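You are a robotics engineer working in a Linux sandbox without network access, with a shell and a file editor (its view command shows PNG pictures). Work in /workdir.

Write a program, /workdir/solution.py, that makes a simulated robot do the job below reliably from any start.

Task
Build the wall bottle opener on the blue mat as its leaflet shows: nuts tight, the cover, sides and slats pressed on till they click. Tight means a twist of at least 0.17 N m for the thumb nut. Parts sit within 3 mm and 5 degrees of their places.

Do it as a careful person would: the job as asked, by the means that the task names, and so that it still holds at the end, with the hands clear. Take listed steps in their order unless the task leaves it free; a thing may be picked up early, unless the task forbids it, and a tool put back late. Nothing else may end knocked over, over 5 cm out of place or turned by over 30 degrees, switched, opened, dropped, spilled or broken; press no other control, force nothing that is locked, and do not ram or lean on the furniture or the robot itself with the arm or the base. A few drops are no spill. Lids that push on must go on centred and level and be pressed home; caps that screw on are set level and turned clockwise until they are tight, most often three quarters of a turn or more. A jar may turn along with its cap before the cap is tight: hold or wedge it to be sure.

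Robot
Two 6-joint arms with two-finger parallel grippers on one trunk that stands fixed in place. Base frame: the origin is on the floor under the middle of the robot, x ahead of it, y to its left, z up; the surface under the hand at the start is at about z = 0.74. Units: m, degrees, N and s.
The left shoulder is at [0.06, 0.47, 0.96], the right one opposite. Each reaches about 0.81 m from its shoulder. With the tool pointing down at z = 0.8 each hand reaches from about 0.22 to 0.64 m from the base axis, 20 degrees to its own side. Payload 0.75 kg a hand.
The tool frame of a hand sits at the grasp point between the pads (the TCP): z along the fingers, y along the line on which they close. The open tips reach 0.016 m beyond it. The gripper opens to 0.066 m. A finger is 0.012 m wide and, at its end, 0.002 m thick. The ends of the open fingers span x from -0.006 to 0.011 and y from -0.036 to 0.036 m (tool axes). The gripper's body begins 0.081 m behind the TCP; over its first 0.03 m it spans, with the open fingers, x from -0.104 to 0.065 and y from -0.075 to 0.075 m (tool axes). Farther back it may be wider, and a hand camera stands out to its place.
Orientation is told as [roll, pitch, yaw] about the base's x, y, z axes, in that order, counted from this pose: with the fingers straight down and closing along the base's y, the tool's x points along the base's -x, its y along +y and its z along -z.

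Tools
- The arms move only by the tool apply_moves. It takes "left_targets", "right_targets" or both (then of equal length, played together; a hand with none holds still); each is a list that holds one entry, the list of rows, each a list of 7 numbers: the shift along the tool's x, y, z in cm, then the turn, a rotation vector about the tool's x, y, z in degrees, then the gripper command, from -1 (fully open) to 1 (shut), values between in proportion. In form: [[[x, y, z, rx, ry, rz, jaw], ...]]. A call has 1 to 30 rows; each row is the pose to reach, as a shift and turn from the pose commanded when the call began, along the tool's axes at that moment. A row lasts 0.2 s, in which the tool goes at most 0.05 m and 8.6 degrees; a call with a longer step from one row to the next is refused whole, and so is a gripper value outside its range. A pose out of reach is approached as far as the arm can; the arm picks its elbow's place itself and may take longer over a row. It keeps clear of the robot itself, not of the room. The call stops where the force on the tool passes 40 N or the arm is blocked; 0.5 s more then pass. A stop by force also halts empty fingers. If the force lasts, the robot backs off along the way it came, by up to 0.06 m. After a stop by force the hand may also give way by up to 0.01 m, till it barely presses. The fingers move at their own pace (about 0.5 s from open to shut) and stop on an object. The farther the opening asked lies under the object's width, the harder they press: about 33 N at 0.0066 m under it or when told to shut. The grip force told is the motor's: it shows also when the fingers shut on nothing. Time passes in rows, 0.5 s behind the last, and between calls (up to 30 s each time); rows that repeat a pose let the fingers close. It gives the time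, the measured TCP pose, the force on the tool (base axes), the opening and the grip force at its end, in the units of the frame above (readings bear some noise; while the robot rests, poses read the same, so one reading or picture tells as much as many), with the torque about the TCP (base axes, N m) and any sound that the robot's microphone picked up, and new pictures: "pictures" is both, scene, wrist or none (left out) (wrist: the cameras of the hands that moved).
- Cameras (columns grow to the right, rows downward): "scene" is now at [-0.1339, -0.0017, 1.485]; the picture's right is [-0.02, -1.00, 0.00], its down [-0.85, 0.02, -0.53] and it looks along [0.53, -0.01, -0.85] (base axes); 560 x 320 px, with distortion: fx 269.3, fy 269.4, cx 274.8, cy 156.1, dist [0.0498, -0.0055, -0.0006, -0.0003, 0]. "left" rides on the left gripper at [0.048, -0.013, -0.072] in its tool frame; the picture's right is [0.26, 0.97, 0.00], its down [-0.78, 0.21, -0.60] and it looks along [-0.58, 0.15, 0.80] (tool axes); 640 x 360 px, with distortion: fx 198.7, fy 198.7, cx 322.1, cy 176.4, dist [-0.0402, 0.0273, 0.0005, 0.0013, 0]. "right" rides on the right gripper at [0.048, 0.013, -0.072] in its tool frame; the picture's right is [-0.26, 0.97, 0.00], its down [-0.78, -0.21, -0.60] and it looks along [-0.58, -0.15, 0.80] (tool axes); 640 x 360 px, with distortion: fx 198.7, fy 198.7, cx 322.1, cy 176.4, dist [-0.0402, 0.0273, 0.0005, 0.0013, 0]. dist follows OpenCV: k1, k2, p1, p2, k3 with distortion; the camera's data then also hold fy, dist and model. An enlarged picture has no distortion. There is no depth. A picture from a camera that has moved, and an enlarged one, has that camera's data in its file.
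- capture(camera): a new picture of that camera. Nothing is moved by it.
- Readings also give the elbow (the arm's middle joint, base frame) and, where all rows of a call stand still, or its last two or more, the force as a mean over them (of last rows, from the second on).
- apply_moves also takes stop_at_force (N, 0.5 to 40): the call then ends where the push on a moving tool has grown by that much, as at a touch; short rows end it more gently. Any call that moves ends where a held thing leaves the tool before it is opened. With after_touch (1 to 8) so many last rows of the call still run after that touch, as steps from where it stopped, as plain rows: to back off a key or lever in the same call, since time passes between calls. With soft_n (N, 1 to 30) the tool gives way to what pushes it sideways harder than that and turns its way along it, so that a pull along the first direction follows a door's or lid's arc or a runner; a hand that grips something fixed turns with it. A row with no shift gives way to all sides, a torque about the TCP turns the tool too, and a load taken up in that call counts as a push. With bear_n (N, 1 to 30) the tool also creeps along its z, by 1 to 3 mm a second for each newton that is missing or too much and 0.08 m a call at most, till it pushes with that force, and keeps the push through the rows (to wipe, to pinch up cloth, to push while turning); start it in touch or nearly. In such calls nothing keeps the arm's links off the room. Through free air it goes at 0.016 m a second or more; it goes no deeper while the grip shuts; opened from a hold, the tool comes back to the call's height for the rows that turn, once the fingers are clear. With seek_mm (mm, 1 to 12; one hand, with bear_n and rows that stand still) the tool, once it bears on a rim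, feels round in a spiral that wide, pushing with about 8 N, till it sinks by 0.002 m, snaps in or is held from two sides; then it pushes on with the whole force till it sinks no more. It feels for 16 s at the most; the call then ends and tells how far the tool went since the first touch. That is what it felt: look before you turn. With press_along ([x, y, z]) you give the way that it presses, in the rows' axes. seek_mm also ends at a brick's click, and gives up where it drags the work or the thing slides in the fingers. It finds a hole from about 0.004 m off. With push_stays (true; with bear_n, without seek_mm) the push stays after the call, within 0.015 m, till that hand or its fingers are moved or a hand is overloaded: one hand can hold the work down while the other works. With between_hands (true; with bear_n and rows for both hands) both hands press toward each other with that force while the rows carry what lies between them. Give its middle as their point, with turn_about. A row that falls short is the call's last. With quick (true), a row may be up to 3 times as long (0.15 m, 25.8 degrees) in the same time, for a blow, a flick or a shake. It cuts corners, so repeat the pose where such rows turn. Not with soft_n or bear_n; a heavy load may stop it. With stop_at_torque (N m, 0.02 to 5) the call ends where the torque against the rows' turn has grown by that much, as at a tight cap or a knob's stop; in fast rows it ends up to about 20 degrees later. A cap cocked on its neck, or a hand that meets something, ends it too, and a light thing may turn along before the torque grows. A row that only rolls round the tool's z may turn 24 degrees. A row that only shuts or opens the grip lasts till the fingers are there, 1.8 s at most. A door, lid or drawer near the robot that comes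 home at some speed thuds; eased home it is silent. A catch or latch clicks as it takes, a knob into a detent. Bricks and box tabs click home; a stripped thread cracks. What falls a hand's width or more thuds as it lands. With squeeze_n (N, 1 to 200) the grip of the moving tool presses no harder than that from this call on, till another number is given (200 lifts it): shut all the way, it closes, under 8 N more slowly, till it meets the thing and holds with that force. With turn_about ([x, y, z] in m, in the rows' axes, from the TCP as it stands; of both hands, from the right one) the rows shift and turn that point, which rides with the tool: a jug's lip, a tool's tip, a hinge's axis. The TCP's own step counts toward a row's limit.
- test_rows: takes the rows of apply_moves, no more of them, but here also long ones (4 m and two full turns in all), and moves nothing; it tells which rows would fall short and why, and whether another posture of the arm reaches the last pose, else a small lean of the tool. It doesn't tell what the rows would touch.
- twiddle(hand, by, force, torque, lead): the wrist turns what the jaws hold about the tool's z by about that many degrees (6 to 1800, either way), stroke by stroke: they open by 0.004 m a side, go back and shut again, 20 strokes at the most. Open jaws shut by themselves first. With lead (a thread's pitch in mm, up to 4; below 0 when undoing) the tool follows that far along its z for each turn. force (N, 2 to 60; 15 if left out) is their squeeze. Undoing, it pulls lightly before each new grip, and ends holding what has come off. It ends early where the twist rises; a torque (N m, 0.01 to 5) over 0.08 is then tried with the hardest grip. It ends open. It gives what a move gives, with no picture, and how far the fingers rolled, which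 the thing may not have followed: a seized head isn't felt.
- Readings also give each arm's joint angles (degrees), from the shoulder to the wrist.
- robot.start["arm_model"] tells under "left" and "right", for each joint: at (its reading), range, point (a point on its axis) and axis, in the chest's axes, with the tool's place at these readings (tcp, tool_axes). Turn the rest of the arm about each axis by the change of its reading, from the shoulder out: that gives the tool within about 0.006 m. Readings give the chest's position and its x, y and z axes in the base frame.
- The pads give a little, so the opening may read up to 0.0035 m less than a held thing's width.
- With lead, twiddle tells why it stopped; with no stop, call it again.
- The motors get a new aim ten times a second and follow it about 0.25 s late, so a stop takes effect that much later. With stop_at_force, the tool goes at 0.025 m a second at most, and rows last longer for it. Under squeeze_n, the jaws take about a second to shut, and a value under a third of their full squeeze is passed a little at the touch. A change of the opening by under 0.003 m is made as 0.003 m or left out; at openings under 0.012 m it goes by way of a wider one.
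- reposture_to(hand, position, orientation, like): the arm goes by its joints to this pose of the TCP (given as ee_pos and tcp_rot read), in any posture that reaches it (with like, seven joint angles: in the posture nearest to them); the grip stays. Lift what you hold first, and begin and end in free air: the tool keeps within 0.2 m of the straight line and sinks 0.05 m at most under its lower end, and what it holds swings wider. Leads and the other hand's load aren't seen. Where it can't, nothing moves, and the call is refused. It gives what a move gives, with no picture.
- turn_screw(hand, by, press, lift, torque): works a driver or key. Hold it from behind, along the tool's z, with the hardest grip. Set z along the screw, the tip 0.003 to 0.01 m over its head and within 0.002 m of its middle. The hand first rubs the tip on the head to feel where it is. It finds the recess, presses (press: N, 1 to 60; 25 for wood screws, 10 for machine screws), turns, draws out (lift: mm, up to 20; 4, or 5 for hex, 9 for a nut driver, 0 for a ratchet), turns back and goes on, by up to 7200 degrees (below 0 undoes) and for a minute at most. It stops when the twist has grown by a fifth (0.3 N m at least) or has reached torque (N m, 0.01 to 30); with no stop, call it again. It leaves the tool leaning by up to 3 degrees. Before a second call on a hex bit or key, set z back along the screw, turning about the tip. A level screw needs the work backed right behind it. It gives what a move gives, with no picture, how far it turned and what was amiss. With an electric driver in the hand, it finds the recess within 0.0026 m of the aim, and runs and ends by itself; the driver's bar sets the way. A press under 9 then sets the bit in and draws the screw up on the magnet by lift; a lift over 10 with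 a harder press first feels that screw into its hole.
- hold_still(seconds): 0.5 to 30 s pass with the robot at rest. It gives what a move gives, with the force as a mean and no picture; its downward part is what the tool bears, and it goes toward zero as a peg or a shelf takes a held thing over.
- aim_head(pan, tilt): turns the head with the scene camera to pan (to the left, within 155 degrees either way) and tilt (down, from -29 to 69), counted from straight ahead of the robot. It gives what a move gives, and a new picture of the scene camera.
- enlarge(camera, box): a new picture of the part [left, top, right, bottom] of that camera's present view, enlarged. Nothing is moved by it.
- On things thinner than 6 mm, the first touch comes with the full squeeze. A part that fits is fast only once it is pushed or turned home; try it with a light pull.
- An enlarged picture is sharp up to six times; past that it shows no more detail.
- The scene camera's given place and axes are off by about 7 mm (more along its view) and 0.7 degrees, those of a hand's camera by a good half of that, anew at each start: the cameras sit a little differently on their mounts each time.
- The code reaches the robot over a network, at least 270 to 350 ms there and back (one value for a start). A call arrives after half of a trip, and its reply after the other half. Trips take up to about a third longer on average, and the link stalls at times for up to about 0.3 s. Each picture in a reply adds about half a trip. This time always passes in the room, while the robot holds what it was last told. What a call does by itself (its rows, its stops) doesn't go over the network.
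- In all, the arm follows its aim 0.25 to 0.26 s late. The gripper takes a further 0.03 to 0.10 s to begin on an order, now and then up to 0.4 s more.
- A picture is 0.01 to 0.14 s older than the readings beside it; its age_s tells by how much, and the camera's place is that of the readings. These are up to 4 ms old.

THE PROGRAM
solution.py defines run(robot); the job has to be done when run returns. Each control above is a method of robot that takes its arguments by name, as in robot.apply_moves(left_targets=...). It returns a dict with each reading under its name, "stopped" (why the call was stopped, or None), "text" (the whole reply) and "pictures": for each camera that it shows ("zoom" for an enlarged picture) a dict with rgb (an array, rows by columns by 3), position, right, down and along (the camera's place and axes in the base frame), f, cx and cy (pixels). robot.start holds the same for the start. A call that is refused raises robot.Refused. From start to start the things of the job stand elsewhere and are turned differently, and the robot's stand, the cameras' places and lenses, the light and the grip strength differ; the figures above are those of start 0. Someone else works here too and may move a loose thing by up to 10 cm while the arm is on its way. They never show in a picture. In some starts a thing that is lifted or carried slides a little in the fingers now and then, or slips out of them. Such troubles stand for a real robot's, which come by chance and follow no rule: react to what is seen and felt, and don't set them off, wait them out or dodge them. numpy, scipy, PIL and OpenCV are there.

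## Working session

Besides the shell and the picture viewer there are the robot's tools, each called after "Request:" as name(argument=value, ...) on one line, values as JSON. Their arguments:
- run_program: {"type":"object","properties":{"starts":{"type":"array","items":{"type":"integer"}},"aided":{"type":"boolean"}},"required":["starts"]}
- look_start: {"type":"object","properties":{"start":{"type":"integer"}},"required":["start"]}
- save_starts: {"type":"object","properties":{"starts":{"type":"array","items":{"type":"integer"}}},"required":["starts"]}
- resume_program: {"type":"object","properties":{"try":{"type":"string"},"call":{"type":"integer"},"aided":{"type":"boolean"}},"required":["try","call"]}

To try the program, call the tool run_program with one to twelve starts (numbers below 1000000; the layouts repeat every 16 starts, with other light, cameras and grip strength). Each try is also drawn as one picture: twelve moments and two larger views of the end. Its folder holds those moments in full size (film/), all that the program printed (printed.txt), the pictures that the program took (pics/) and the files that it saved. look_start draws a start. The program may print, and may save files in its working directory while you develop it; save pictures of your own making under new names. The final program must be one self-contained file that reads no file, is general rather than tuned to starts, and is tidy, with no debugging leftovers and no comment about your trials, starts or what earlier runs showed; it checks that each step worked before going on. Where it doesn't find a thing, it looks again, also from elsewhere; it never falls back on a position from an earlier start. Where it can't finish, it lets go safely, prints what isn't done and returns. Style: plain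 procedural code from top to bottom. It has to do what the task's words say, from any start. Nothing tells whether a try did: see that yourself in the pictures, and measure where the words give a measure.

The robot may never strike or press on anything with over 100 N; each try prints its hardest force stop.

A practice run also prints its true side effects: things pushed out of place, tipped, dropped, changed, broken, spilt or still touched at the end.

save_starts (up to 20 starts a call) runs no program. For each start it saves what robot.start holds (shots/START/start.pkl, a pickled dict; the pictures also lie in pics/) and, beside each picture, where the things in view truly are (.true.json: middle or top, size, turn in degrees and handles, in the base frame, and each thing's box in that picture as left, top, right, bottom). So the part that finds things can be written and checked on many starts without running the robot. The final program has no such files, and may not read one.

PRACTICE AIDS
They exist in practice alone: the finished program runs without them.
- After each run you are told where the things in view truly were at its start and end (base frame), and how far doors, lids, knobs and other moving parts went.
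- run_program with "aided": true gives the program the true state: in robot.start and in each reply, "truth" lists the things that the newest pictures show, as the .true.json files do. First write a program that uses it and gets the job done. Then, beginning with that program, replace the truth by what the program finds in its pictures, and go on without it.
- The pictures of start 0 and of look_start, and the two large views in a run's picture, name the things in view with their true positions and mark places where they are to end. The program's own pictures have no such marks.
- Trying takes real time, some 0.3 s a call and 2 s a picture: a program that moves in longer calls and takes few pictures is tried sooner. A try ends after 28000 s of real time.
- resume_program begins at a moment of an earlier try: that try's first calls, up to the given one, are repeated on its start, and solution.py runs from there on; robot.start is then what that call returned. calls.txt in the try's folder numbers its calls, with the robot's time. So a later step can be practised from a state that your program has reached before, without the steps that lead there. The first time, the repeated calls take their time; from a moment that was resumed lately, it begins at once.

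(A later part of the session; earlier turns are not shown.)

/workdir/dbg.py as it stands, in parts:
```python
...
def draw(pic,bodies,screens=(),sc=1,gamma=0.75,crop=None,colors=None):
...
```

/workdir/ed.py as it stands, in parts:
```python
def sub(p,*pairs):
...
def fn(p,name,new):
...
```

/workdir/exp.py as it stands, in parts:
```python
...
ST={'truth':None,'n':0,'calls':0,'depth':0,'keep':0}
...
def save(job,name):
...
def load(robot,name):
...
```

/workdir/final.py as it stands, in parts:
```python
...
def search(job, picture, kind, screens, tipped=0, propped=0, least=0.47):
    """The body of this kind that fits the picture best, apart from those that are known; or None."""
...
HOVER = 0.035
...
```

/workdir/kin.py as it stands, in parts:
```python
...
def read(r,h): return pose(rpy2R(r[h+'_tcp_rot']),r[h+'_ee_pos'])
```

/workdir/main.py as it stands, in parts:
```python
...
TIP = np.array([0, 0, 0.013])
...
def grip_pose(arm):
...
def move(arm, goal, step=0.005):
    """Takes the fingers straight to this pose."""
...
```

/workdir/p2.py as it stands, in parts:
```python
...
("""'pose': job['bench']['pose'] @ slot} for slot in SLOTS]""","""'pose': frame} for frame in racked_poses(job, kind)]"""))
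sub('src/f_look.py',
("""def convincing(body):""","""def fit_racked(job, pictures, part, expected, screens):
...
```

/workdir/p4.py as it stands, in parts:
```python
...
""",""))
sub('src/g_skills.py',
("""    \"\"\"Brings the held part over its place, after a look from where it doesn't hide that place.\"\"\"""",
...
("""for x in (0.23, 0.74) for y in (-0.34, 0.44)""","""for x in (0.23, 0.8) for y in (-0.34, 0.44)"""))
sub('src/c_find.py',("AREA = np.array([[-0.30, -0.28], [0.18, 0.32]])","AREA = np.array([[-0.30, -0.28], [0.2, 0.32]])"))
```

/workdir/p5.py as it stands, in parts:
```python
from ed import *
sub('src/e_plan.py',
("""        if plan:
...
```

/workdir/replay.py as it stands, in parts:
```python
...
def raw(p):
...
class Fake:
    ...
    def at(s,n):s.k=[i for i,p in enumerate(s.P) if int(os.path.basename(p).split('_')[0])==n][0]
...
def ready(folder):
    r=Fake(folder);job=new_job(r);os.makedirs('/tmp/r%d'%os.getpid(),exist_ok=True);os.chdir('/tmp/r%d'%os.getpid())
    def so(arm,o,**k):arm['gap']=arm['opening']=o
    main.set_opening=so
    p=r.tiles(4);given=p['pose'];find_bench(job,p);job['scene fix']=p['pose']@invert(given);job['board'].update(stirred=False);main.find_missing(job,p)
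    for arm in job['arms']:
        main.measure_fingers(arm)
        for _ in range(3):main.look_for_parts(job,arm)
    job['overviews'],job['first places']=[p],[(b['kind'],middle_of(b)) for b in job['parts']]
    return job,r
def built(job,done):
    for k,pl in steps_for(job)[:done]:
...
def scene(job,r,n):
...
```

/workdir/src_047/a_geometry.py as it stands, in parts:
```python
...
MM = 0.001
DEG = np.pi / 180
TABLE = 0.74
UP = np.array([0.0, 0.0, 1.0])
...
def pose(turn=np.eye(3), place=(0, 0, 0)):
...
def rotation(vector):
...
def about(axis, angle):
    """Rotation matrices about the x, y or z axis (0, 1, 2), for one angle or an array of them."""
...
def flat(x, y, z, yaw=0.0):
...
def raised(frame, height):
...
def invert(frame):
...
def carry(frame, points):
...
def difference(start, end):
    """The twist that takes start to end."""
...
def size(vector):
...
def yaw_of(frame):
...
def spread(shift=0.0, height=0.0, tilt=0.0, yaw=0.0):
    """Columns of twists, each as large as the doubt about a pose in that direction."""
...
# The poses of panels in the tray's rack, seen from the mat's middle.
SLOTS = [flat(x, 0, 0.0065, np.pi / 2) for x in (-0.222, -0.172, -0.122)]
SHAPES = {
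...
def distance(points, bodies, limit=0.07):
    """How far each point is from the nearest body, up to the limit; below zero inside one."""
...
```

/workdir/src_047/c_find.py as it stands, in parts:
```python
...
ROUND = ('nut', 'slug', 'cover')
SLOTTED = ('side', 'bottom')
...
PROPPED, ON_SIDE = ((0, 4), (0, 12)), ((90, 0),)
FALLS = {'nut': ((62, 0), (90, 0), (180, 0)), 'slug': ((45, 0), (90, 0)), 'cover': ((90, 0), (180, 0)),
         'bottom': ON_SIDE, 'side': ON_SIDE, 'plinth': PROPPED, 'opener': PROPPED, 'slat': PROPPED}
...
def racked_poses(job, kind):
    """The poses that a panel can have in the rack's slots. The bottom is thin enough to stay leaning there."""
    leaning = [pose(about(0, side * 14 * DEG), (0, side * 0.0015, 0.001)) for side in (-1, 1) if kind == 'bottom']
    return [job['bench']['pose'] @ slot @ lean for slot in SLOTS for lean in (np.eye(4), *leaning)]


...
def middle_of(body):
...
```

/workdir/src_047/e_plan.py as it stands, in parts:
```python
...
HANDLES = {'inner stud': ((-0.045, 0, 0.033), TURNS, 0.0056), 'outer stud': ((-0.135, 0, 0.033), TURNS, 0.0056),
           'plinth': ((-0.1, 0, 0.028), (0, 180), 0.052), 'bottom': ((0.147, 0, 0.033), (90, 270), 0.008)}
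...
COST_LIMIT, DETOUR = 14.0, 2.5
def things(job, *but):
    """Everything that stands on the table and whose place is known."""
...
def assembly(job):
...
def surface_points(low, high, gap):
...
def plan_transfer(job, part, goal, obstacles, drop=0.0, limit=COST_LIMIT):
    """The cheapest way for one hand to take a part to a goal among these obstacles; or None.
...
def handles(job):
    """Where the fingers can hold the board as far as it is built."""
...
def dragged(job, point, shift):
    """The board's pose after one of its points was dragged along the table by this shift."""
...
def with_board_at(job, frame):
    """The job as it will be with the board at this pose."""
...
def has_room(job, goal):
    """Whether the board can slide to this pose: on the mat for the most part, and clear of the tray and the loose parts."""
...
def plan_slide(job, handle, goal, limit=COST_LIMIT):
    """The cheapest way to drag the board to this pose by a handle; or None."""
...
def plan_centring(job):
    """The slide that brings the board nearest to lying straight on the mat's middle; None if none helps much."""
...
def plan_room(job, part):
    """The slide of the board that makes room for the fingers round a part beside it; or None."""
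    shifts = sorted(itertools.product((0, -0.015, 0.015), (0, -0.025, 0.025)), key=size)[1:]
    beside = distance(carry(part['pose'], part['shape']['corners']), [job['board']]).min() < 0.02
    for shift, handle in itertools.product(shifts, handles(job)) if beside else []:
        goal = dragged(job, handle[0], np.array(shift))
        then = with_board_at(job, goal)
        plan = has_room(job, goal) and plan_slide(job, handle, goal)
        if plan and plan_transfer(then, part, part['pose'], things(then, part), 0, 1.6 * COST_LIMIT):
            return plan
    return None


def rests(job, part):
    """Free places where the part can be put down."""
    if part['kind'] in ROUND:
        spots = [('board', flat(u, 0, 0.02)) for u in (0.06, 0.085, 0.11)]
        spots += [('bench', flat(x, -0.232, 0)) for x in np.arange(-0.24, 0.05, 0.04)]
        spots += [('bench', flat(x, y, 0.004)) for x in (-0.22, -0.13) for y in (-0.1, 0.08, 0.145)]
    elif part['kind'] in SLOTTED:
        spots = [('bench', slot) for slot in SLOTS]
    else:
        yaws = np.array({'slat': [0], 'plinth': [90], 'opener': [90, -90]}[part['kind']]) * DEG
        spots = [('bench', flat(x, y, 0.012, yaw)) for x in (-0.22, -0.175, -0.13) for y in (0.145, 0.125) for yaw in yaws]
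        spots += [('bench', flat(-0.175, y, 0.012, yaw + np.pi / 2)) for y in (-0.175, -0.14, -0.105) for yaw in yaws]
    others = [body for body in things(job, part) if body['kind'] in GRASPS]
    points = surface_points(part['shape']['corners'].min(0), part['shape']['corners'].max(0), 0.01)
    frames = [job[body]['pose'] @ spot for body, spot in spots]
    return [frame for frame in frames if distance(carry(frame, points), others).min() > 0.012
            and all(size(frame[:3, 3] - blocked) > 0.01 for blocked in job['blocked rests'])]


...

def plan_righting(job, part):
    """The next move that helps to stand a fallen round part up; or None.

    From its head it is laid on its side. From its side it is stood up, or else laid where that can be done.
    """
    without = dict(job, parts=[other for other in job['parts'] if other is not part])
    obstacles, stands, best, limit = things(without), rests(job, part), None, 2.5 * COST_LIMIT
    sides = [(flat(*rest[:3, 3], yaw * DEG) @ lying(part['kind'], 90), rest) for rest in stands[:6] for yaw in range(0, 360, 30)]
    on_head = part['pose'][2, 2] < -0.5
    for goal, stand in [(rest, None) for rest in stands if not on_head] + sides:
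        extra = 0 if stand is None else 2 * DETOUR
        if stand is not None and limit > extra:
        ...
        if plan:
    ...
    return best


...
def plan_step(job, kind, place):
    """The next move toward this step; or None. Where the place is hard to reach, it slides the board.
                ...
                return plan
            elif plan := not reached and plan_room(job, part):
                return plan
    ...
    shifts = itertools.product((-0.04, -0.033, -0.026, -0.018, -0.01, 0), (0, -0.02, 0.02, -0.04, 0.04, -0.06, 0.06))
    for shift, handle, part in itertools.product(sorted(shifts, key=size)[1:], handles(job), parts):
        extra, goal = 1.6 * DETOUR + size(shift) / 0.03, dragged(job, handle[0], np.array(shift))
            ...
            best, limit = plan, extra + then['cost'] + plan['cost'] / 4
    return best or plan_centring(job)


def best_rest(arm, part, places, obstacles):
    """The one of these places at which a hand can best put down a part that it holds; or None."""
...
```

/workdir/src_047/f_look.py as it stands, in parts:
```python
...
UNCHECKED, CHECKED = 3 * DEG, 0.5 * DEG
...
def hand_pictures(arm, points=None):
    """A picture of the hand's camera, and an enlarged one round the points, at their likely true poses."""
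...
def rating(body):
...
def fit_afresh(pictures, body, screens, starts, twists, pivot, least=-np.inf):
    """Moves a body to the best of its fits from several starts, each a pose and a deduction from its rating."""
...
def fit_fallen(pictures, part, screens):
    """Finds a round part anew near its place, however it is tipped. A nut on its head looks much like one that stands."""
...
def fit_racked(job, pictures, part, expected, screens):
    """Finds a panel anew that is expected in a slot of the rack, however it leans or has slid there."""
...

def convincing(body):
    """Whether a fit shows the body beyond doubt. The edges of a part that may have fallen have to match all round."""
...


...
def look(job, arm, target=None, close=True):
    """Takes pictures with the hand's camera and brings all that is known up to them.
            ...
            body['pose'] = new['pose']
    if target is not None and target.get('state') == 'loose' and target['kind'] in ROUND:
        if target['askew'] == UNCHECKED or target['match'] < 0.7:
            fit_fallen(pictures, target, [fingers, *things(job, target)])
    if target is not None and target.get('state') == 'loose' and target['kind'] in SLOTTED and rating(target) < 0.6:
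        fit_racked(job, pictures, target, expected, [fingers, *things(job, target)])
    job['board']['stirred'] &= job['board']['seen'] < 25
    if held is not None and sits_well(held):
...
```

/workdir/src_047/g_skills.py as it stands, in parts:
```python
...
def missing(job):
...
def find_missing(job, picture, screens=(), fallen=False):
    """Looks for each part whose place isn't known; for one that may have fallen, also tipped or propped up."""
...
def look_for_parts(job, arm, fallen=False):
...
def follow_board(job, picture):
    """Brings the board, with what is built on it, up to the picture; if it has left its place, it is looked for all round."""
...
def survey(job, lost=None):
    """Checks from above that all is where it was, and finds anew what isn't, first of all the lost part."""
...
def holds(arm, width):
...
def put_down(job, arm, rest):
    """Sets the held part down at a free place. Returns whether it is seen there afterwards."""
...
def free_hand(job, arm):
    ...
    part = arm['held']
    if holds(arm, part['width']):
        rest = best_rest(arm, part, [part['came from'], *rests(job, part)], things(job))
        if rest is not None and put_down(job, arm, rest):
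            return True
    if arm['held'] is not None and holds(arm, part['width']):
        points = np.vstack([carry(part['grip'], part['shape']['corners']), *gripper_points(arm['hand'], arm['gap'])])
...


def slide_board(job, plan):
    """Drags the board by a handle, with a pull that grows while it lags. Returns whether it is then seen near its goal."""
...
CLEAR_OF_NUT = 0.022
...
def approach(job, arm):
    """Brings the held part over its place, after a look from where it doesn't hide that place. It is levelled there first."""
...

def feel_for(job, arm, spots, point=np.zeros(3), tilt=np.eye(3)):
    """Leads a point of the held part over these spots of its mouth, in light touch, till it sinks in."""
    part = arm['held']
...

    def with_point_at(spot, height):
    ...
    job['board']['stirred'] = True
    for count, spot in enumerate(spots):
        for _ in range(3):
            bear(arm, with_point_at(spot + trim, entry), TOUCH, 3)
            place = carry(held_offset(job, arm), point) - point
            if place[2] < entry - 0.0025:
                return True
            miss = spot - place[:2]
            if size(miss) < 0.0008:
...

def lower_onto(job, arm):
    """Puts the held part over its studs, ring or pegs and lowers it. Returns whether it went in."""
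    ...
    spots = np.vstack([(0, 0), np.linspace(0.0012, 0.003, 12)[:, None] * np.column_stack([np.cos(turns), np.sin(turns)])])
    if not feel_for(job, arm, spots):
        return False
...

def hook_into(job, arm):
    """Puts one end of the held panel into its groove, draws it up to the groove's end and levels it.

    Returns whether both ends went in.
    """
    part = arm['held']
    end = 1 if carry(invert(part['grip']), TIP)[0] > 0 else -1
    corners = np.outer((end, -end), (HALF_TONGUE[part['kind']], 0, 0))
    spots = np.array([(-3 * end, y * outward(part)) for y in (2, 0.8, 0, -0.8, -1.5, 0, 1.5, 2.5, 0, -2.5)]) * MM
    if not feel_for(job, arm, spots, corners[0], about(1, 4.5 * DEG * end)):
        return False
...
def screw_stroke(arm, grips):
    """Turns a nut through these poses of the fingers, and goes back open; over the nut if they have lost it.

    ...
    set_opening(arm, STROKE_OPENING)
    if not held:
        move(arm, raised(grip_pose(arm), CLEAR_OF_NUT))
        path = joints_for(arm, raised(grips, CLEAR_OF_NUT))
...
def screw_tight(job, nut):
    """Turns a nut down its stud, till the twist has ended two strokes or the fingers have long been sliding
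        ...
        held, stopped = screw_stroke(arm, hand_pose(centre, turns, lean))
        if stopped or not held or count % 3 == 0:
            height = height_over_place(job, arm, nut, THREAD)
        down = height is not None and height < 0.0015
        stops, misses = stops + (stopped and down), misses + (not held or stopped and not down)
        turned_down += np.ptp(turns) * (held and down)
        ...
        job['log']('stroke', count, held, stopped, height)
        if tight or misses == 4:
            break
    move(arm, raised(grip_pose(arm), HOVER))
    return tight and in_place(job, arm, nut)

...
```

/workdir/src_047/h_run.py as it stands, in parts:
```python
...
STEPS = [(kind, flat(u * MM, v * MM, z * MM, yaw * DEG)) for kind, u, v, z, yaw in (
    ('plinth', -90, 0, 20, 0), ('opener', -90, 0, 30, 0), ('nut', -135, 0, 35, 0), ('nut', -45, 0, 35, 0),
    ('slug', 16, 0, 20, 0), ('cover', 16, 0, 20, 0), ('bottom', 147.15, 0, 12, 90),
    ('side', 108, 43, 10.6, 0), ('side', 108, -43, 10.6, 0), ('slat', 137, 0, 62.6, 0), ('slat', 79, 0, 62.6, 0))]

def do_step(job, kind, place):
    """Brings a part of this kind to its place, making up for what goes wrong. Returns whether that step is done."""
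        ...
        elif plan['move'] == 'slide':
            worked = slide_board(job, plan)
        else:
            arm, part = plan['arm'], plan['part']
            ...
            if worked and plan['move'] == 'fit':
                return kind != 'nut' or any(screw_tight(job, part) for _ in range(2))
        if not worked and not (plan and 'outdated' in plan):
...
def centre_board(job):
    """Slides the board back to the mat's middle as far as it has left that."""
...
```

```bash
cd /workdir && export PYTHONPATH=.:$PYTHONPATH OMP_NUM_THREADS=1 && sed -n 170,175p src/a_geometry.py && cat > e48.py <<'E'
from ed import *
sub('a_geometry.py',("SLOTS = [flat(x, 0, 0.0065, np.pi / 2) for x in (-0.222, -0.172, -0.122)]",
 "SLOTS = {kind: [flat(x, 0, 0.0065, np.pi / 2) for x in places] for kind, places in (('side', (-0.222, -0.172)), ('bottom', (-0.122,)))}"))
sub('c_find.py',("for slot in SLOTS for lean","for slot in SLOTS[kind] for lean"))
sub('e_plan.py',("for slot in SLOTS]","for slot in SLOTS[part['kind']]]"),
("def rests(job, part):",'''def plan_release(job, part):
    """The slide of the board that lets down a part which lies on its edge or leans on it; or None."""
    board, points = job['board'], carry(part['pose'], surface_points(*part['shape']['solids'][0][1:], 0.01))
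    if part['kind'] in ROUND or abs(part['pose'][2, 2]) > np.cos(7 * DEG) or distance(points, [board]).min() > 0.005:
        return None
    without = dict(job, parts=[other for other in job['parts'] if other is not part])
    slides = [(handle, dragged(job, handle[0], np.array(shift)))
              for shift, handle in itertools.product(itertools.product((0, -0.015, 0.015, -0.028, 0.028), repeat=2), handles(job))]
    gaps = np.array([distance(points, [dict(board, pose=goal)]).min() for _, goal in slides])
    moves = np.array([size(difference(board['pose'], goal)[:2]) for _, goal in slides])
    for number in np.argsort(moves / 4 - gaps)[:(gaps > 0.006).sum()]:
        plan = has_room(without, slides[number][1]) and plan_slide(job, *slides[number])
        if plan:
            return dict(plan, released=part)
    return None


def rests(job, part):'''),
("            elif plan := not reached and plan_room(job, part):","            elif plan := not reached and (plan_release(job, part) or plan_room(job, part)):"))
sub('f_look.py',("def convincing(body):",'''def fit_propped(pictures, part, expected, screens):
    """Finds a flat part anew near its expected pose, however it is propped up."""
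    middle = carry(expected, part['shape']['middle'])
    tilts = [(0, 0), *[(angle * x, angle * y) for angle in (-30, -15, 15, 30) for x, y in ((1, 0), (0, 1))]]
    starts = [(flat(*middle + UP * rise, yaw_of(expected)) @ pose(rotation(np.r_[tilt, 0] * DEG)) @ pose(place=-part['shape']['middle']), 0.02)
              for tilt in tilts for rise in (-0.008, 0, 0.008)]
    fit_afresh(pictures, part, screens, starts, spread(0.005, 0.004, 6 * DEG, 3 * DEG), middle, rating(part))


def convincing(body):'''),
("""    if target is not None and target.get('state') == 'loose' and target['kind'] in ROUND:
        if target['askew'] == UNCHECKED or target['match'] < 0.7:
            fit_fallen(pictures, target, [fingers, *things(job, target)])
    if target is not None and target.get('state') == 'loose' and target['kind'] in SLOTTED and rating(target) < 0.6:
        fit_racked(job, pictures, target, expected, [fingers, *things(job, target)])
""","""    if target is not None and target.get('state') == 'loose':
        screens = [fingers, *things(job, target)]
        if target['kind'] in ROUND and (target['askew'] == UNCHECKED or target['match'] < 0.7):
            fit_fallen(pictures, target, screens)
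        elif target['kind'] in SLOTTED and rating(target) < 0.6:
            fit_racked(job, pictures, target, expected, screens)
        elif FALLS[target['kind']] is PROPPED and target['askew'] == UNCHECKED and (rating(target) < 0.65 or not convincing(target)):
            fit_propped(pictures, target, expected, screens)
"""))
sub('g_skills.py',
("""    if holds(arm, part['width']):
        rest = best_rest(arm, part, [part['came from'], *rests(job, part)], things(job))
        if rest is not None and put_down(job, arm, rest):
            return True
""","""    for places in ([part['came from']], [], []):
        rest = best_rest(arm, part, places + rests(job, part), things(job)) if arm['held'] and holds(arm, part['width']) else None
        if rest is not None and put_down(job, arm, rest):
            return True
"""),
('''def feel_for(job, arm, spots, point=np.zeros(3), tilt=np.eye(3)):
    """Leads a point of the held part over these spots of its mouth, in light touch, till it sinks in."""''',
'''def feel_for(job, arm, spots, hopping, point=np.zeros(3), tilt=np.eye(3)):
    """Leads a point of the held part over these spots of its mouth, in light touch or in hops, till it sinks in."""'''),
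("""    for count, spot in enumerate(spots):
        for _ in range(3):
""","""    for count, spot in enumerate(spots):
        if hopping and count:
            trim = np.zeros(2)
            move(arm, with_point_at(spot, entry + 0.004))
            move(arm, with_point_at(spot, entry + 0.001))
        for _ in range(2 if hopping else 3):
"""),
("def lower_onto(job, arm):","def lower_onto(job, arm, attempt):"),
("    if not feel_for(job, arm, spots):","    if not feel_for(job, arm, spots, attempt % 2):"),
('''def hook_into(job, arm):
    """Puts one end of the held panel into its groove, draws it up to the groove's end and levels it.

    Returns whether both ends went in.
    """
    part = arm['held']
    end = 1 if carry(invert(part['grip']), TIP)[0] > 0 else -1
''','''def hook_into(job, arm, attempt):
    """Puts one end of the held panel into its groove, draws it up to the groove's end and levels it.

    That is the end nearer to the fingers. Of a side held by its middle it is at first the end that the
    crate's bottom guides. Returns whether both ends went in.
    """
    part = arm['held']
    end = 1 if carry(invert(part['grip']), TIP)[0] + part['place'][0, 0] * (0.005 if attempt < 2 else -0.005) > 0 else -1
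'''),
("    if not feel_for(job, arm, spots, corners[0], about(1, 4.5 * DEG * end)):","    if not feel_for(job, arm, spots, attempt % 2, corners[0], about(1, 4.5 * DEG * end)):"),
("""    for _ in range(3):
        if not approach(job, arm):
            return False
        if hook_into(job, arm) if kind in SLOTTED else lower_onto(job, arm):""","""    for attempt in range(4):
        if not approach(job, arm):
            return False
        if (hook_into if kind in SLOTTED else lower_onto)(job, arm, attempt):"""),
("and goes back open; over the nut if they have lost it.","and goes back open; over the nut after a stop or a slip."),
("""    if not held:
        move(arm, raised(grip_pose(arm), CLEAR_OF_NUT))""","""    if stopped or not held:
        move(arm, raised(grip_pose(arm), CLEAR_OF_NUT))"""),
("        if stopped or not held or count % 3 == 0:","        if stopped or not held or height is None or count % 3 == 0:"),
("misses + (not held or stopped and not down)","misses + (not held or stopped and not down) + (height is None)"),
("misses == 4:","misses >= 4:"))
sub('h_run.py',
("def do_step(job, kind, place):",'''def tighten(job, nut):
    """Screws a nut tight, and finds the board anew each time that fails. Returns whether the nut is tight."""
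    for _ in range(4):
        if screw_tight(job, nut):
            return True
        survey(job)
        centre_board(job)
    return False


def do_step(job, kind, place):'''),
("any(screw_tight(job, part) for _ in range(2))","tighten(job, part)"),
("""            worked = slide_board(job, plan)
""","""            worked, part = slide_board(job, plan) and 'released' not in plan, plan.get('released')
"""))
E
python3 e48.py && python3 build.py && grep -n "SLOTS" main.py exp.py t_*.py | cut -c1-150 && cat > t_164.py <<'E'
from replay import *
ST['all']=[]
job,r=ready('runs/047_start164');built(job,1);job['parts']=[b for b in job['parts'] if b['kind']!='opener']
eul=lambda b:Rotation.from_matrix(b['pose'][:3,:3]).as_euler('xyz',degrees=True)
arm=job['arms'][0]
for sc,n in((205,212),(216,223),(228,235)):
    job['parts']=[b for b in job['parts'] if b['kind']!='opener']
    p=scene(job,r,sc);follow_board(job,p);main.find_missing(job,p,fallen=True)
    if 'opener' in missing(job):
        arm['gap']=.056;r.at(202);main.look_for_parts(job,arm,True)
    if 'opener' in missing(job):print('not found');continue
    b=job['parts'][-1];arm['gap']=.056;print('scene',middle_of(b)*1e3,eul(b))
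    r.at(n);t=time.time();o=main.look(job,arm,b);print(middle_of(b)*1e3,eul(b),time.time()-t,'board',job['board']['pose'][:3,3]*1e3)
    pl=plan_step(job,'opener',STEPS[1][1]);print(pl and (pl['move'],pl['cost'],'released' in pl,(pl['goal'][:3,3]-job['board']['pose'][:3,3])*1e3),time.time()-t)
im=draw(hand_pictures.__globals__['picture_of'](raw(r.P[r.k-1])),[]) if 0 else None
E
time python3 t_164.py | tail -n 22
```

```text
    return ('hole', x, y, radius, top, 1), ('hole', x, y, radius, 0, -1)


# The poses of panels in the tray's rack, seen from the mat's middle.
SLOTS = [flat(x, 0, 0.0065, np.pi / 2) for x in (-0.222, -0.172, -0.122)]
SHAPES = {
main.py:174:SLOTS = {kind: [flat(x, 0, 0.0065, np.pi / 2) for x in places] for kind, places in (('side', (-0.222, -0.172)), ('bottom', (-0.122,)))}
main.py:610:    return [job['bench']['pose'] @ slot @ lean for slot in SLOTS[kind] for lean in (np.eye(4), *leaning)]
main.py:1230:        spots = [('bench', slot) for slot in SLOTS[part['kind']]]
t_171.py:5:b['pose']=job['bench']['pose']@min(SLOTS,key=lambda s:s[0,3])
#0 L1 ok x1 m0.76 brd 0.87/284 cam 25.8/1.8 
#0 L2 ok x1 m0.76 brd 0.81/278 cam 7.7/1.0 
#0 L3 ok x1 m0.78 brd 0.83/243 cam 1.1/0.3 
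#0 L4 ok x1 m0.74 brd 0.87/280 cam 23.5/1.1 
#0 L5 ok x1 m0.77 brd 0.82/406 cam 2.5/0.6 
#0 L6 ok x1 m0.77 brd 0.79/244 cam 0.6/0.3 
#0 F1 scene ['opener'] FOUND opener 0.81 
scene [518.   94.8 771. ] [ 35.1   0.6 -90.4]
#0 L7 ok x1 m0.79 brd 0.79/334 cam 0.6/0.3 opener 0.72/343 w0.68 
[522.7  99.2 765.4] [ 43.3   0.  -90.5] 0.2140660285949707 board [593.4  -7.6 742.2]
('slide', np.float64(9.605481411766068), True, array([0., 0., 0.])) 1.9191994667053223
#0 F2 scene ['opener'] FOUND opener 0.82 
scene [521.2  95.2 767.4] [ 35.    0.6 -90.4]
#0 L8 ok x1 m0.80 brd 0.76/350 cam 0.4/0.2 opener 0.78/293 w0.73 
[523.   98.7 765.1] [ 43.1  -0.2 -90.6] 0.2021794319152832 board [593.5  -7.7 742.2]
('slide', np.float64(9.445867302421728), True, array([ 0., -0.,  0.])) 1.8853702545166016
#0 F3 scene ['opener']
#0 L9 ok x1 m0.72 brd 0.72/229 cam 1.6/0.2 
#0 F4 hand ['opener']
not found
real	0m42.640s
user	0m42.431s
sys	0m0.128s
```

```bash
cd /workdir && export PYTHONPATH=.:$PYTHONPATH OMP_NUM_THREADS=1 && cat > e49.py <<'E'
from ed import *
sub('e_plan.py',("""    for number in np.argsort(moves / 4 - gaps)[:(gaps > 0.006).sum()]:
        plan = has_room(without, slides[number][1]) and plan_slide(job, *slides[number])
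""","""    for number in np.argsort(moves / 4 - gaps):
        plan = gaps[number] > max(gap, 0) + 0.005 and has_room(without, slides[number][1]) and plan_slide(job, *slides[number], 1.5 * COST_LIMIT)
"""),
("""    if part['kind'] in ROUND or abs(part['pose'][2, 2]) > np.cos(7 * DEG) or distance(points, [board]).min() > 0.005:
""","""    gap = distance(points, [board]).min()
    if part['kind'] in ROUND or abs(part['pose'][2, 2]) > np.cos(7 * DEG) or gap > 0.005:
"""))
E
python3 e49.py && python3 build.py && cat > t_164.py <<'E'
from replay import *
ST['all']=[]
job,r=ready('runs/047_start164');built(job,1);job['parts']=[b for b in job['parts'] if b['kind']!='opener']
eul=lambda b:Rotation.from_matrix(b['pose'][:3,:3]).as_euler('xyz',degrees=True)
arm=job['arms'][0]
p=scene(job,r,216);follow_board(job,p);main.find_missing(job,p,fallen=True)
b=job['parts'][-1];arm['gap']=.056;r.at(223);o=main.look(job,arm,b);save(job,'/tmp/j164.pkl')
print('bench',job['bench']['pose'][:3,3]*1e3)
def show(pl):print(pl and (pl['move'],round(pl['cost'],1),pl['arm']['hand'],'released' in pl,difference(job['board']['pose'],pl['goal'])*U if pl['move']=='slide' else ''))
pl=plan_step(job,'opener',STEPS[1][1]);show(pl)
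if pl:
    j=with_board_at(job,pl['goal']);o=[x for x in j['parts'] if x['kind']=='opener'][0]
    m=middle_of(o)
    for dx,z,roll in((4,4,0),(6,2,0),(4,3,-3),(0,12,0)):
        o['pose']=flat(m[0]+dx*MM,m[1],TABLE+z*MM,yaw_of(b['pose']))@pose(about(0,roll*DEG));print('gap',distance(carry(o['pose'],o['shape']['corners']),[j['board']]).min()*1e3,'to bench',distance(carry(o['pose'],surface_points(*o['shape']['solids'][0][1:],0.004)),[j['bench']]).min()*1e3)
        job0=job;job=j;show(plan_step(j,'opener',STEPS[1][1]));job=job0
E
time python3 t_164.py | tail -n 12
```

```text
#0 L1 ok x1 m0.76 brd 0.87/284 cam 25.8/1.8 
#0 L2 ok x1 m0.76 brd 0.81/278 cam 7.7/1.0 
#0 L3 ok x1 m0.78 brd 0.83/243 cam 1.1/0.3 
#0 L4 ok x1 m0.74 brd 0.87/280 cam 23.5/1.1 
#0 L5 ok x1 m0.77 brd 0.82/406 cam 2.5/0.6 
#0 L6 ok x1 m0.77 brd 0.79/244 cam 0.6/0.3 
#0 F1 scene ['opener'] FOUND opener 0.81 
#0 L7 ok x1 m0.80 brd 0.76/348 cam 0.4/0.3 opener 0.78/293 w0.73 
bench [608.2  -8.1 740. ]
None
real	0m18.920s
user	0m18.743s
sys	0m0.159s
```

```bash
cd /workdir && export PYTHONPATH=.:$PYTHONPATH OMP_NUM_THREADS=1 && cat > e50.py <<'E'
from ed import *
fn('e_plan.py','handles','''def handles(job, every=False):
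    """Where the fingers can hold the board as far as it is built. Studs that stand out of the plinth count only among every handle."""
    kinds = [body['kind'] for body in assembly(job)]
    studs = [HANDLES['inner stud'], HANDLES['outer stud']]
    over_plinth = [(point + UP * 0.007, turns, width) for point, turns, width in studs if every and kinds[-1] == 'plinth']
    return [HANDLES[kind] for kind in ('plinth', 'bottom') if kind in kinds] + over_plinth or studs
''')
sub('e_plan.py',("repeat=2), handles(job))]","repeat=2), handles(job, True))]"),
("itertools.product(shifts, handles(job)) if beside","itertools.product(shifts, handles(job, True)) if beside"),
("def plan_righting(job, part):",'''def plan_clearing(job, parts):
    """The move that takes one of these parts from beside the board to a rest, so that the board can slide; or None."""
    beside = [part for part in parts if distance(carry(part['pose'], part['shape']['corners']), [job['board']]).min() < 0.03]
    plans = [plan_transfer(job, part, rest, things(job, part), 0, 1.6 * COST_LIMIT) for part in beside for rest in rests(job, part)
             if size(rest[:2, 3] - part['pose'][:2, 3]) > 0.03]
    return min((dict(plan, move='rest') for plan in plans if plan), key=lambda plan: plan['cost'], default=None)


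def plan_righting(job, part):'''),
("    return best or plan_centring(job)","    return best or plan_centring(job) or plan_clearing(job, parts)"),
("    for shift, handle, part in itertools.product(sorted(shifts, key=size)[1:], handles(job), parts):","    for shift, handle, part in itertools.product(sorted(shifts, key=size)[1:], handles(job, job['failures'] > 0), parts):"))
E
python3 e50.py && python3 build.py && cat > t_164b.py <<'E'
from replay import *
import copy
def show(job,pl):print(pl and (pl['move'],round(pl['cost'],1),pl['arm']['hand'],round(pl['width']*1e3),'released' in pl,difference(job['board']['pose'],pl['goal'])*U if pl['move']=='slide' else carry(invert(job['bench']['pose']),pl['goal'][:3,3])*1e3),flush=True)
job=load(None,'/tmp/j164.pkl');job['failures']=1
pl=plan_step(job,'opener',STEPS[1][1]);show(job,pl)
j0=with_board_at(job,pl['goal']);m=middle_of([x for x in job['parts'] if x['kind']=='opener'][0])
for dx,z,roll in((0,4,0),(4,3,-3)):
    j=dict(j0,parts=[dict(p) for p in j0['parts']]);o=[x for x in j['parts'] if x['kind']=='opener'][0]
    o['pose']=flat(m[0]+dx*MM,m[1],TABLE+z*MM,-90.5*DEG)@pose(about(0,roll*DEG));print('gap',distance(carry(o['pose'],o['shape']['corners']),[j['board']]).min()*1e3,'to bench',distance(carry(o['pose'],surface_points(*o['shape']['solids'][0][1:],0.004)),[j['bench']]).min()*1e3)
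    for i in range(6):
        t=time.time();pl=plan_step(j,'opener',STEPS[1][1]);show(j,pl);print('  %.0fs'%(time.time()-t))
        if pl is None or pl['move']=='fit':break
        if pl['move']=='slide':j=with_board_at(j,pl['goal'])
        else:pl['part']['pose']=pl['goal']
E
time python3 t_164b.py | tail -n 32
```

```text
('slide', np.float64(3.1), 'left', 6, True, array([ 25.6, -14.9,   0. ,  -0. ,  -0. ,  -3. ]))
gap 24.011678158941056 to bench -4.503258852681019
('rest', np.float64(5.5), 'left', 42, False, array([-220.,  145.,   12.]))
  33s
('slide', np.float64(1.3), 'left', 6, False, array([-21.9,  19.9,  -0. ,   0. ,   0. ,   7.7]))
  40s
('fit', np.float64(3.1), 'left', 42, False, array([-16.6,  95.3,  32.1]))
  1s
gap 19.791923861024177 to bench -2.207498488897869
('rest', np.float64(7.4), 'left', 42, False, array([-220.,  145.,   12.]))
  29s
('slide', np.float64(1.3), 'left', 6, False, array([-21.9,  19.9,  -0. ,   0. ,   0. ,   7.7]))
  35s
('fit', np.float64(2.8), 'left', 42, False, array([-16.6,  95.3,  32.1]))
  1s
real	2m19.731s
user	2m19.294s
sys	0m0.063s
```

```bash
cd /workdir && export PYTHONPATH=.:$PYTHONPATH OMP_NUM_THREADS=1 && cat > e51.py <<'E'
from ed import *
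sub('g_skills.py',("""    move(arm, raised(grip_pose(arm), HOVER))
    return tight and""","""    move(arm, raised(grip_pose(arm), HOVER - CLEAR_OF_NUT * (stopped or not held)))
    return tight and"""))
sub('h_run.py',("""            worked, part = slide_board(job, plan) and 'released' not in plan, plan.get('released')
""","""            # A part that the slide lets down has to be found anew.
            worked, part = slide_board(job, plan) and 'released' not in plan, plan.get('released')
"""))
E
python3 e51.py && python3 build.py && python3 - <<'E'
import glob,re
rows=[]
for f in sorted(glob.glob('/workdir/runs/0[234]*/log.txt')):
    L=open(f).read().split('\n')
    for i,l in enumerate(L):
        m=re.search(r'stroke \d+ True True ([-\d.e]+)',l)
        if m and i+2<len(L) and 'over place' in L[i+2] and 'stroke' not in L[min(i+3,len(L)-1)]:
            z=float(re.search(r'over place \[(.*?)\]',L[i+2]).group(1).split()[2]);rows.append((round(float(m.group(1))*1e3,1),z))
import numpy as np
r=np.array(rows);print(len(r),np.percentile(r,[5,50,90,97,100],axis=0))
E
diff final_047.py final.py; python3 -m pyflakes final.py 2>&1 | head
```

```text
105 [[-0.6    -0.83  ]
 [-0.2    -0.27  ]
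 [ 0.16    0.326 ]
 [ 0.4     0.4164]
 [ 0.5     0.69  ]]
174c174
< SLOTS = [flat(x, 0, 0.0065, np.pi / 2) for x in (-0.222, -0.172, -0.122)]
---
> SLOTS = {kind: [flat(x, 0, 0.0065, np.pi / 2) for x in places] for kind, places in (('side', (-0.222, -0.172)), ('bottom', (-0.122,)))}
610c610
<     return [job['bench']['pose'] @ slot @ lean for slot in SLOTS for lean in (np.eye(4), *leaning)]
---
>     return [job['bench']['pose'] @ slot @ lean for slot in SLOTS[kind] for lean in (np.eye(4), *leaning)]
1127,1128c1127,1128
< def handles(job):
<     """Where the fingers can hold the board as far as it is built."""
---
> def handles(job, every=False):
>     """Where the fingers can hold the board as far as it is built. Studs that stand out of the plinth count only among every handle."""
1130c1130,1132
<     return [HANDLES[kind] for kind in ('plinth', 'bottom') if kind in kinds] or [HANDLES['inner stud'], HANDLES['outer stud']]
---
>     studs = [HANDLES['inner stud'], HANDLES['outer stud']]
>     over_plinth = [(point + UP * 0.007, turns, width) for point, turns, width in studs if every and kinds[-1] == 'plinth']
>     return [HANDLES[kind] for kind in ('plinth', 'bottom') if kind in kinds] + over_plinth or studs
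1197c1199
<     for shift, handle in itertools.product(shifts, handles(job)) if beside else []:
---
>     for shift, handle in itertools.product(shifts, handles(job, True)) if beside else []:
1205a1208,1225
> def plan_release(job, part):
>     """The slide of the board that lets down a part which lies on its edge or leans on it; or None."""
>     board, points = job['board'], carry(part['pose'], surface_points(*part['shape']['solids'][0][1:], 0.01))
>     gap = distance(points, [board]).min()
>     if part['kind'] in ROUND or abs(part['pose'][2, 2]) > np.cos(7 * DEG) or gap > 0.005:
>         return None
>     without = dict(job, parts=[other for other in job['parts'] if other is not part])
>     slides = [(handle, dragged(job, handle[0], np.array(shift)))
>               for shift, handle in itertools.product(itertools.product((0, -0.015, 0.015, -0.028, 0.028), repeat=2), handles(job, True))]
>     gaps = np.array([distance(points, [dict(board, pose=goal)]).min() for _, goal in slides])
>     moves = np.array([size(difference(board['pose'], goal)[:2]) for _, goal in slides])
>     for number in np.argsort(moves / 4 - gaps):
>         plan = gaps[number] > max(gap, 0) + 0.005 and has_room(without, slides[number][1]) and plan_slide(job, *slides[number], 1.5 * COST_LIMIT)
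>         if plan:
>             return dict(plan, released=part)
>     return None
> 
> 
1213c1233
<         spots = [('bench', slot) for slot in SLOTS]
---
>         spots = [('bench', slot) for slot in SLOTS[part['kind']]]
1241a1262,1269
> def plan_clearing(job, parts):
>     """The move that takes one of these parts from beside the board to a rest, so that the board can slide; or None."""
>     beside = [part for part in parts if distance(carry(part['pose'], part['shape']['corners']), [job['board']]).min() < 0.03]
>     plans = [plan_transfer(job, part, rest, things(job, part), 0, 1.6 * COST_LIMIT) for part in beside for rest in rests(job, part)
>              if size(rest[:2, 3] - part['pose'][:2, 3]) > 0.03]
>     return min((dict(plan, move='rest') for plan in plans if plan), key=lambda plan: plan['cost'], default=None)
> 
> 
1319c1347
<             elif plan := not reached and plan_room(job, part):
---
>             elif plan := not reached and (plan_release(job, part) or plan_room(job, part)):
1328c1356
<     for shift, handle, part in itertools.product(sorted(shifts, key=size)[1:], handles(job), parts):
---
>     for shift, handle, part in itertools.product(sorted(shifts, key=size)[1:], handles(job, job['failures'] > 0), parts):
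1334c1362
<     return best or plan_centring(job)
---
>     return best or plan_centring(job) or plan_clearing(job, parts)
1557a1586,1594
> def fit_propped(pictures, part, expected, screens):
>     """Finds a flat part anew near its expected pose, however it is propped up."""
>     middle = carry(expected, part['shape']['middle'])
>     tilts = [(0, 0), *[(angle * x, angle * y) for angle in (-30, -15, 15, 30) for x, y in ((1, 0), (0, 1))]]
>     starts = [(flat(*middle + UP * rise, yaw_of(expected)) @ pose(rotation(np.r_[tilt, 0] * DEG)) @ pose(place=-part['shape']['middle']), 0.02)
>               for tilt in tilts for rise in (-0.008, 0, 0.008)]
>     fit_afresh(pictures, part, screens, starts, spread(0.005, 0.004, 6 * DEG, 3 * DEG), middle, rating(part))
> 
> 
1645,1649c1682,1689
<     if target is not None and target.get('state') == 'loose' and target['kind'] in ROUND:
<         if target['askew'] == UNCHECKED or target['match'] < 0.7:
<             fit_fallen(pictures, target, [fingers, *things(job, target)])
<     if target is not None and target.get('state') == 'loose' and target['kind'] in SLOTTED and rating(target) < 0.6:
<         fit_racked(job, pictures, target, expected, [fingers, *things(job, target)])
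---
>     if target is not None and target.get('state') == 'loose':
>         screens = [fingers, *things(job, target)]
>         if target['kind'] in ROUND and (target['askew'] == UNCHECKED or target['match'] < 0.7):
>             fit_fallen(pictures, target, screens)
>         elif target['kind'] in SLOTTED and rating(target) < 0.6:
>             fit_racked(job, pictures, target, expected, screens)
>         elif FALLS[target['kind']] is PROPPED and target['askew'] == UNCHECKED and (rating(target) < 0.65 or not convincing(target)):
>             fit_propped(pictures, target, expected, screens)
1887,1888c1927,1928
<     if holds(arm, part['width']):
<         rest = best_rest(arm, part, [part['came from'], *rests(job, part)], things(job))
---
>     for places in ([part['came from']], [], []):
>         rest = best_rest(arm, part, places + rests(job, part), things(job)) if arm['held'] and holds(arm, part['width']) else None
1990,1991c2030,2031
< def feel_for(job, arm, spots, point=np.zeros(3), tilt=np.eye(3)):
<     """Leads a point of the held part over these spots of its mouth, in light touch, till it sinks in."""
---
> def feel_for(job, arm, spots, hopping, point=np.zeros(3), tilt=np.eye(3)):
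>     """Leads a point of the held part over these spots of its mouth, in light touch or in hops, till it sinks in."""
2003c2043,2047
<         for _ in range(3):
---
>         if hopping and count:
>             trim = np.zeros(2)
>             move(arm, with_point_at(spot, entry + 0.004))
>             move(arm, with_point_at(spot, entry + 0.001))
>         for _ in range(2 if hopping else 3):
2028c2072
< def lower_onto(job, arm):
---
> def lower_onto(job, arm, attempt):
2033c2077
<     if not feel_for(job, arm, spots):
---
>     if not feel_for(job, arm, spots, attempt % 2):
2047c2091
< def hook_into(job, arm):
---
> def hook_into(job, arm, attempt):
2050c2094,2095
<     Returns whether both ends went in.
---
>     That is the end nearer to the fingers. Of a side held by its middle it is at first the end that the
>     crate's bottom guides. Returns whether both ends went in.
2053c2098
<     end = 1 if carry(invert(part['grip']), TIP)[0] > 0 else -1
---
>     end = 1 if carry(invert(part['grip']), TIP)[0] + part['place'][0, 0] * (0.005 if attempt < 2 else -0.005) > 0 else -1
2056c2101
<     if not feel_for(job, arm, spots, corners[0], about(1, 4.5 * DEG * end)):
---
>     if not feel_for(job, arm, spots, attempt % 2, corners[0], about(1, 4.5 * DEG * end)):
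2105c2150
<     """Turns a nut through these poses of the fingers, and goes back open; over the nut if they have lost it.
---
>     """Turns a nut through these poses of the fingers, and goes back open; over the nut after a stop or a slip.
2119c2164
<     if not held:
---
>     if stopped or not held:
2141c2186
<         if stopped or not held or count % 3 == 0:
---
>         if stopped or not held or height is None or count % 3 == 0:
2144c2189
<         stops, misses = stops + (stopped and down), misses + (not held or stopped and not down)
---
>         stops, misses = stops + (stopped and down), misses + (not held or stopped and not down) + (height is None)
2147c2192
<         if tight or misses == 4:
---
>         if tight or misses >= 4:
2149c2194
<     move(arm, raised(grip_pose(arm), HOVER))
---
>     move(arm, raised(grip_pose(arm), HOVER - CLEAR_OF_NUT * (stopped or not held)))
2177c2222
<     for _ in range(3):
---
>     for attempt in range(4):
2180c2225
<         if hook_into(job, arm) if kind in SLOTTED else lower_onto(job, arm):
---
>         if (hook_into if kind in SLOTTED else lower_onto)(job, arm, attempt):
2208a2254,2263
> def tighten(job, nut):
>     """Screws a nut tight, and finds the board anew each time that fails. Returns whether the nut is tight."""
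>     for _ in range(4):
>         if screw_tight(job, nut):
>             return True
>         survey(job)
>         centre_board(job)
>     return False
> 
> 
2219c2274,2275
<             worked = slide_board(job, plan)
---
>             # A part that the slide lets down has to be found anew.
>             worked, part = slide_board(job, plan) and 'released' not in plan, plan.get('released')
2226c2282
<                 return kind != 'nut' or any(screw_tight(job, part) for _ in range(2))
---
>                 return kind != 'nut' or tighten(job, part)
python3.13: No module named pyflakes
```

```bash
cd /workdir && export PYTHONPATH=.:$PYTHONPATH OMP_NUM_THREADS=1 && python3 - <<'E'
from ed import *
sub('e_plan.py',("if every and kinds[-1] == 'plinth']","if every and kinds == ['board', 'plinth']]"))
E
python3 build.py && cat > t_164c.py <<'E'
from replay import *
r=Fake('runs/047_start164');job=load(r,'/tmp/j164.pkl');os.chdir('/tmp');arm=job['arms'][0]
b=[x for x in job['parts'] if x['kind']=='opener'][0];m=middle_of(b);print(m*1e3,len(handles(job,True)),len(handles(job)))
eul=lambda b:Rotation.from_matrix(b['pose'][:3,:3]).as_euler('xyz',degrees=True)
fp=main.fit_propped
def f(*a):print('propped');fp(*a)
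main.fit_propped=f
for dx,z in((0,22),(-6,4),(8,22)):
    b.update(pose=flat(m[0]+dx*MM,m[1]-.003,TABLE+z*MM,-90*DEG),askew=UNCHECKED);r.at(223);t=time.time();main.look(job,arm,b);print(middle_of(b)*1e3,eul(b),'%.1fs'%(time.time()-t))
E
python3 t_164c.py | tail -n 12; cp final.py solution.py; cp final.py final_049.py; cp -r src src_049; python3 -c "import solution; print('ok')"
```

```text
[523.1  98.8 764.9] 3 1
#0 L1 ok x4 m0.78 brd 0.76/350 cam 0.2/0.2 opener 0.78/293 w0.73 
[522.8  99.1 765.1] [ 43.8  -0.2 -90.5] 0.7s
#0 L2 ok x4 m0.78 brd 0.77/350 cam 0.1/0.1 opener 0.78/292 w0.73 
[522.8  99.  765.2] [ 43.9  -0.2 -90.5] 0.7s
propped
#0 L3 ok x5 m0.74 brd 0.67/408 cam 0.1/0.0 opener 0.78/295 w0.73 
[522.7  99.  765.2] [ 44.   -0.2 -90.4] 1.8s
ok
```

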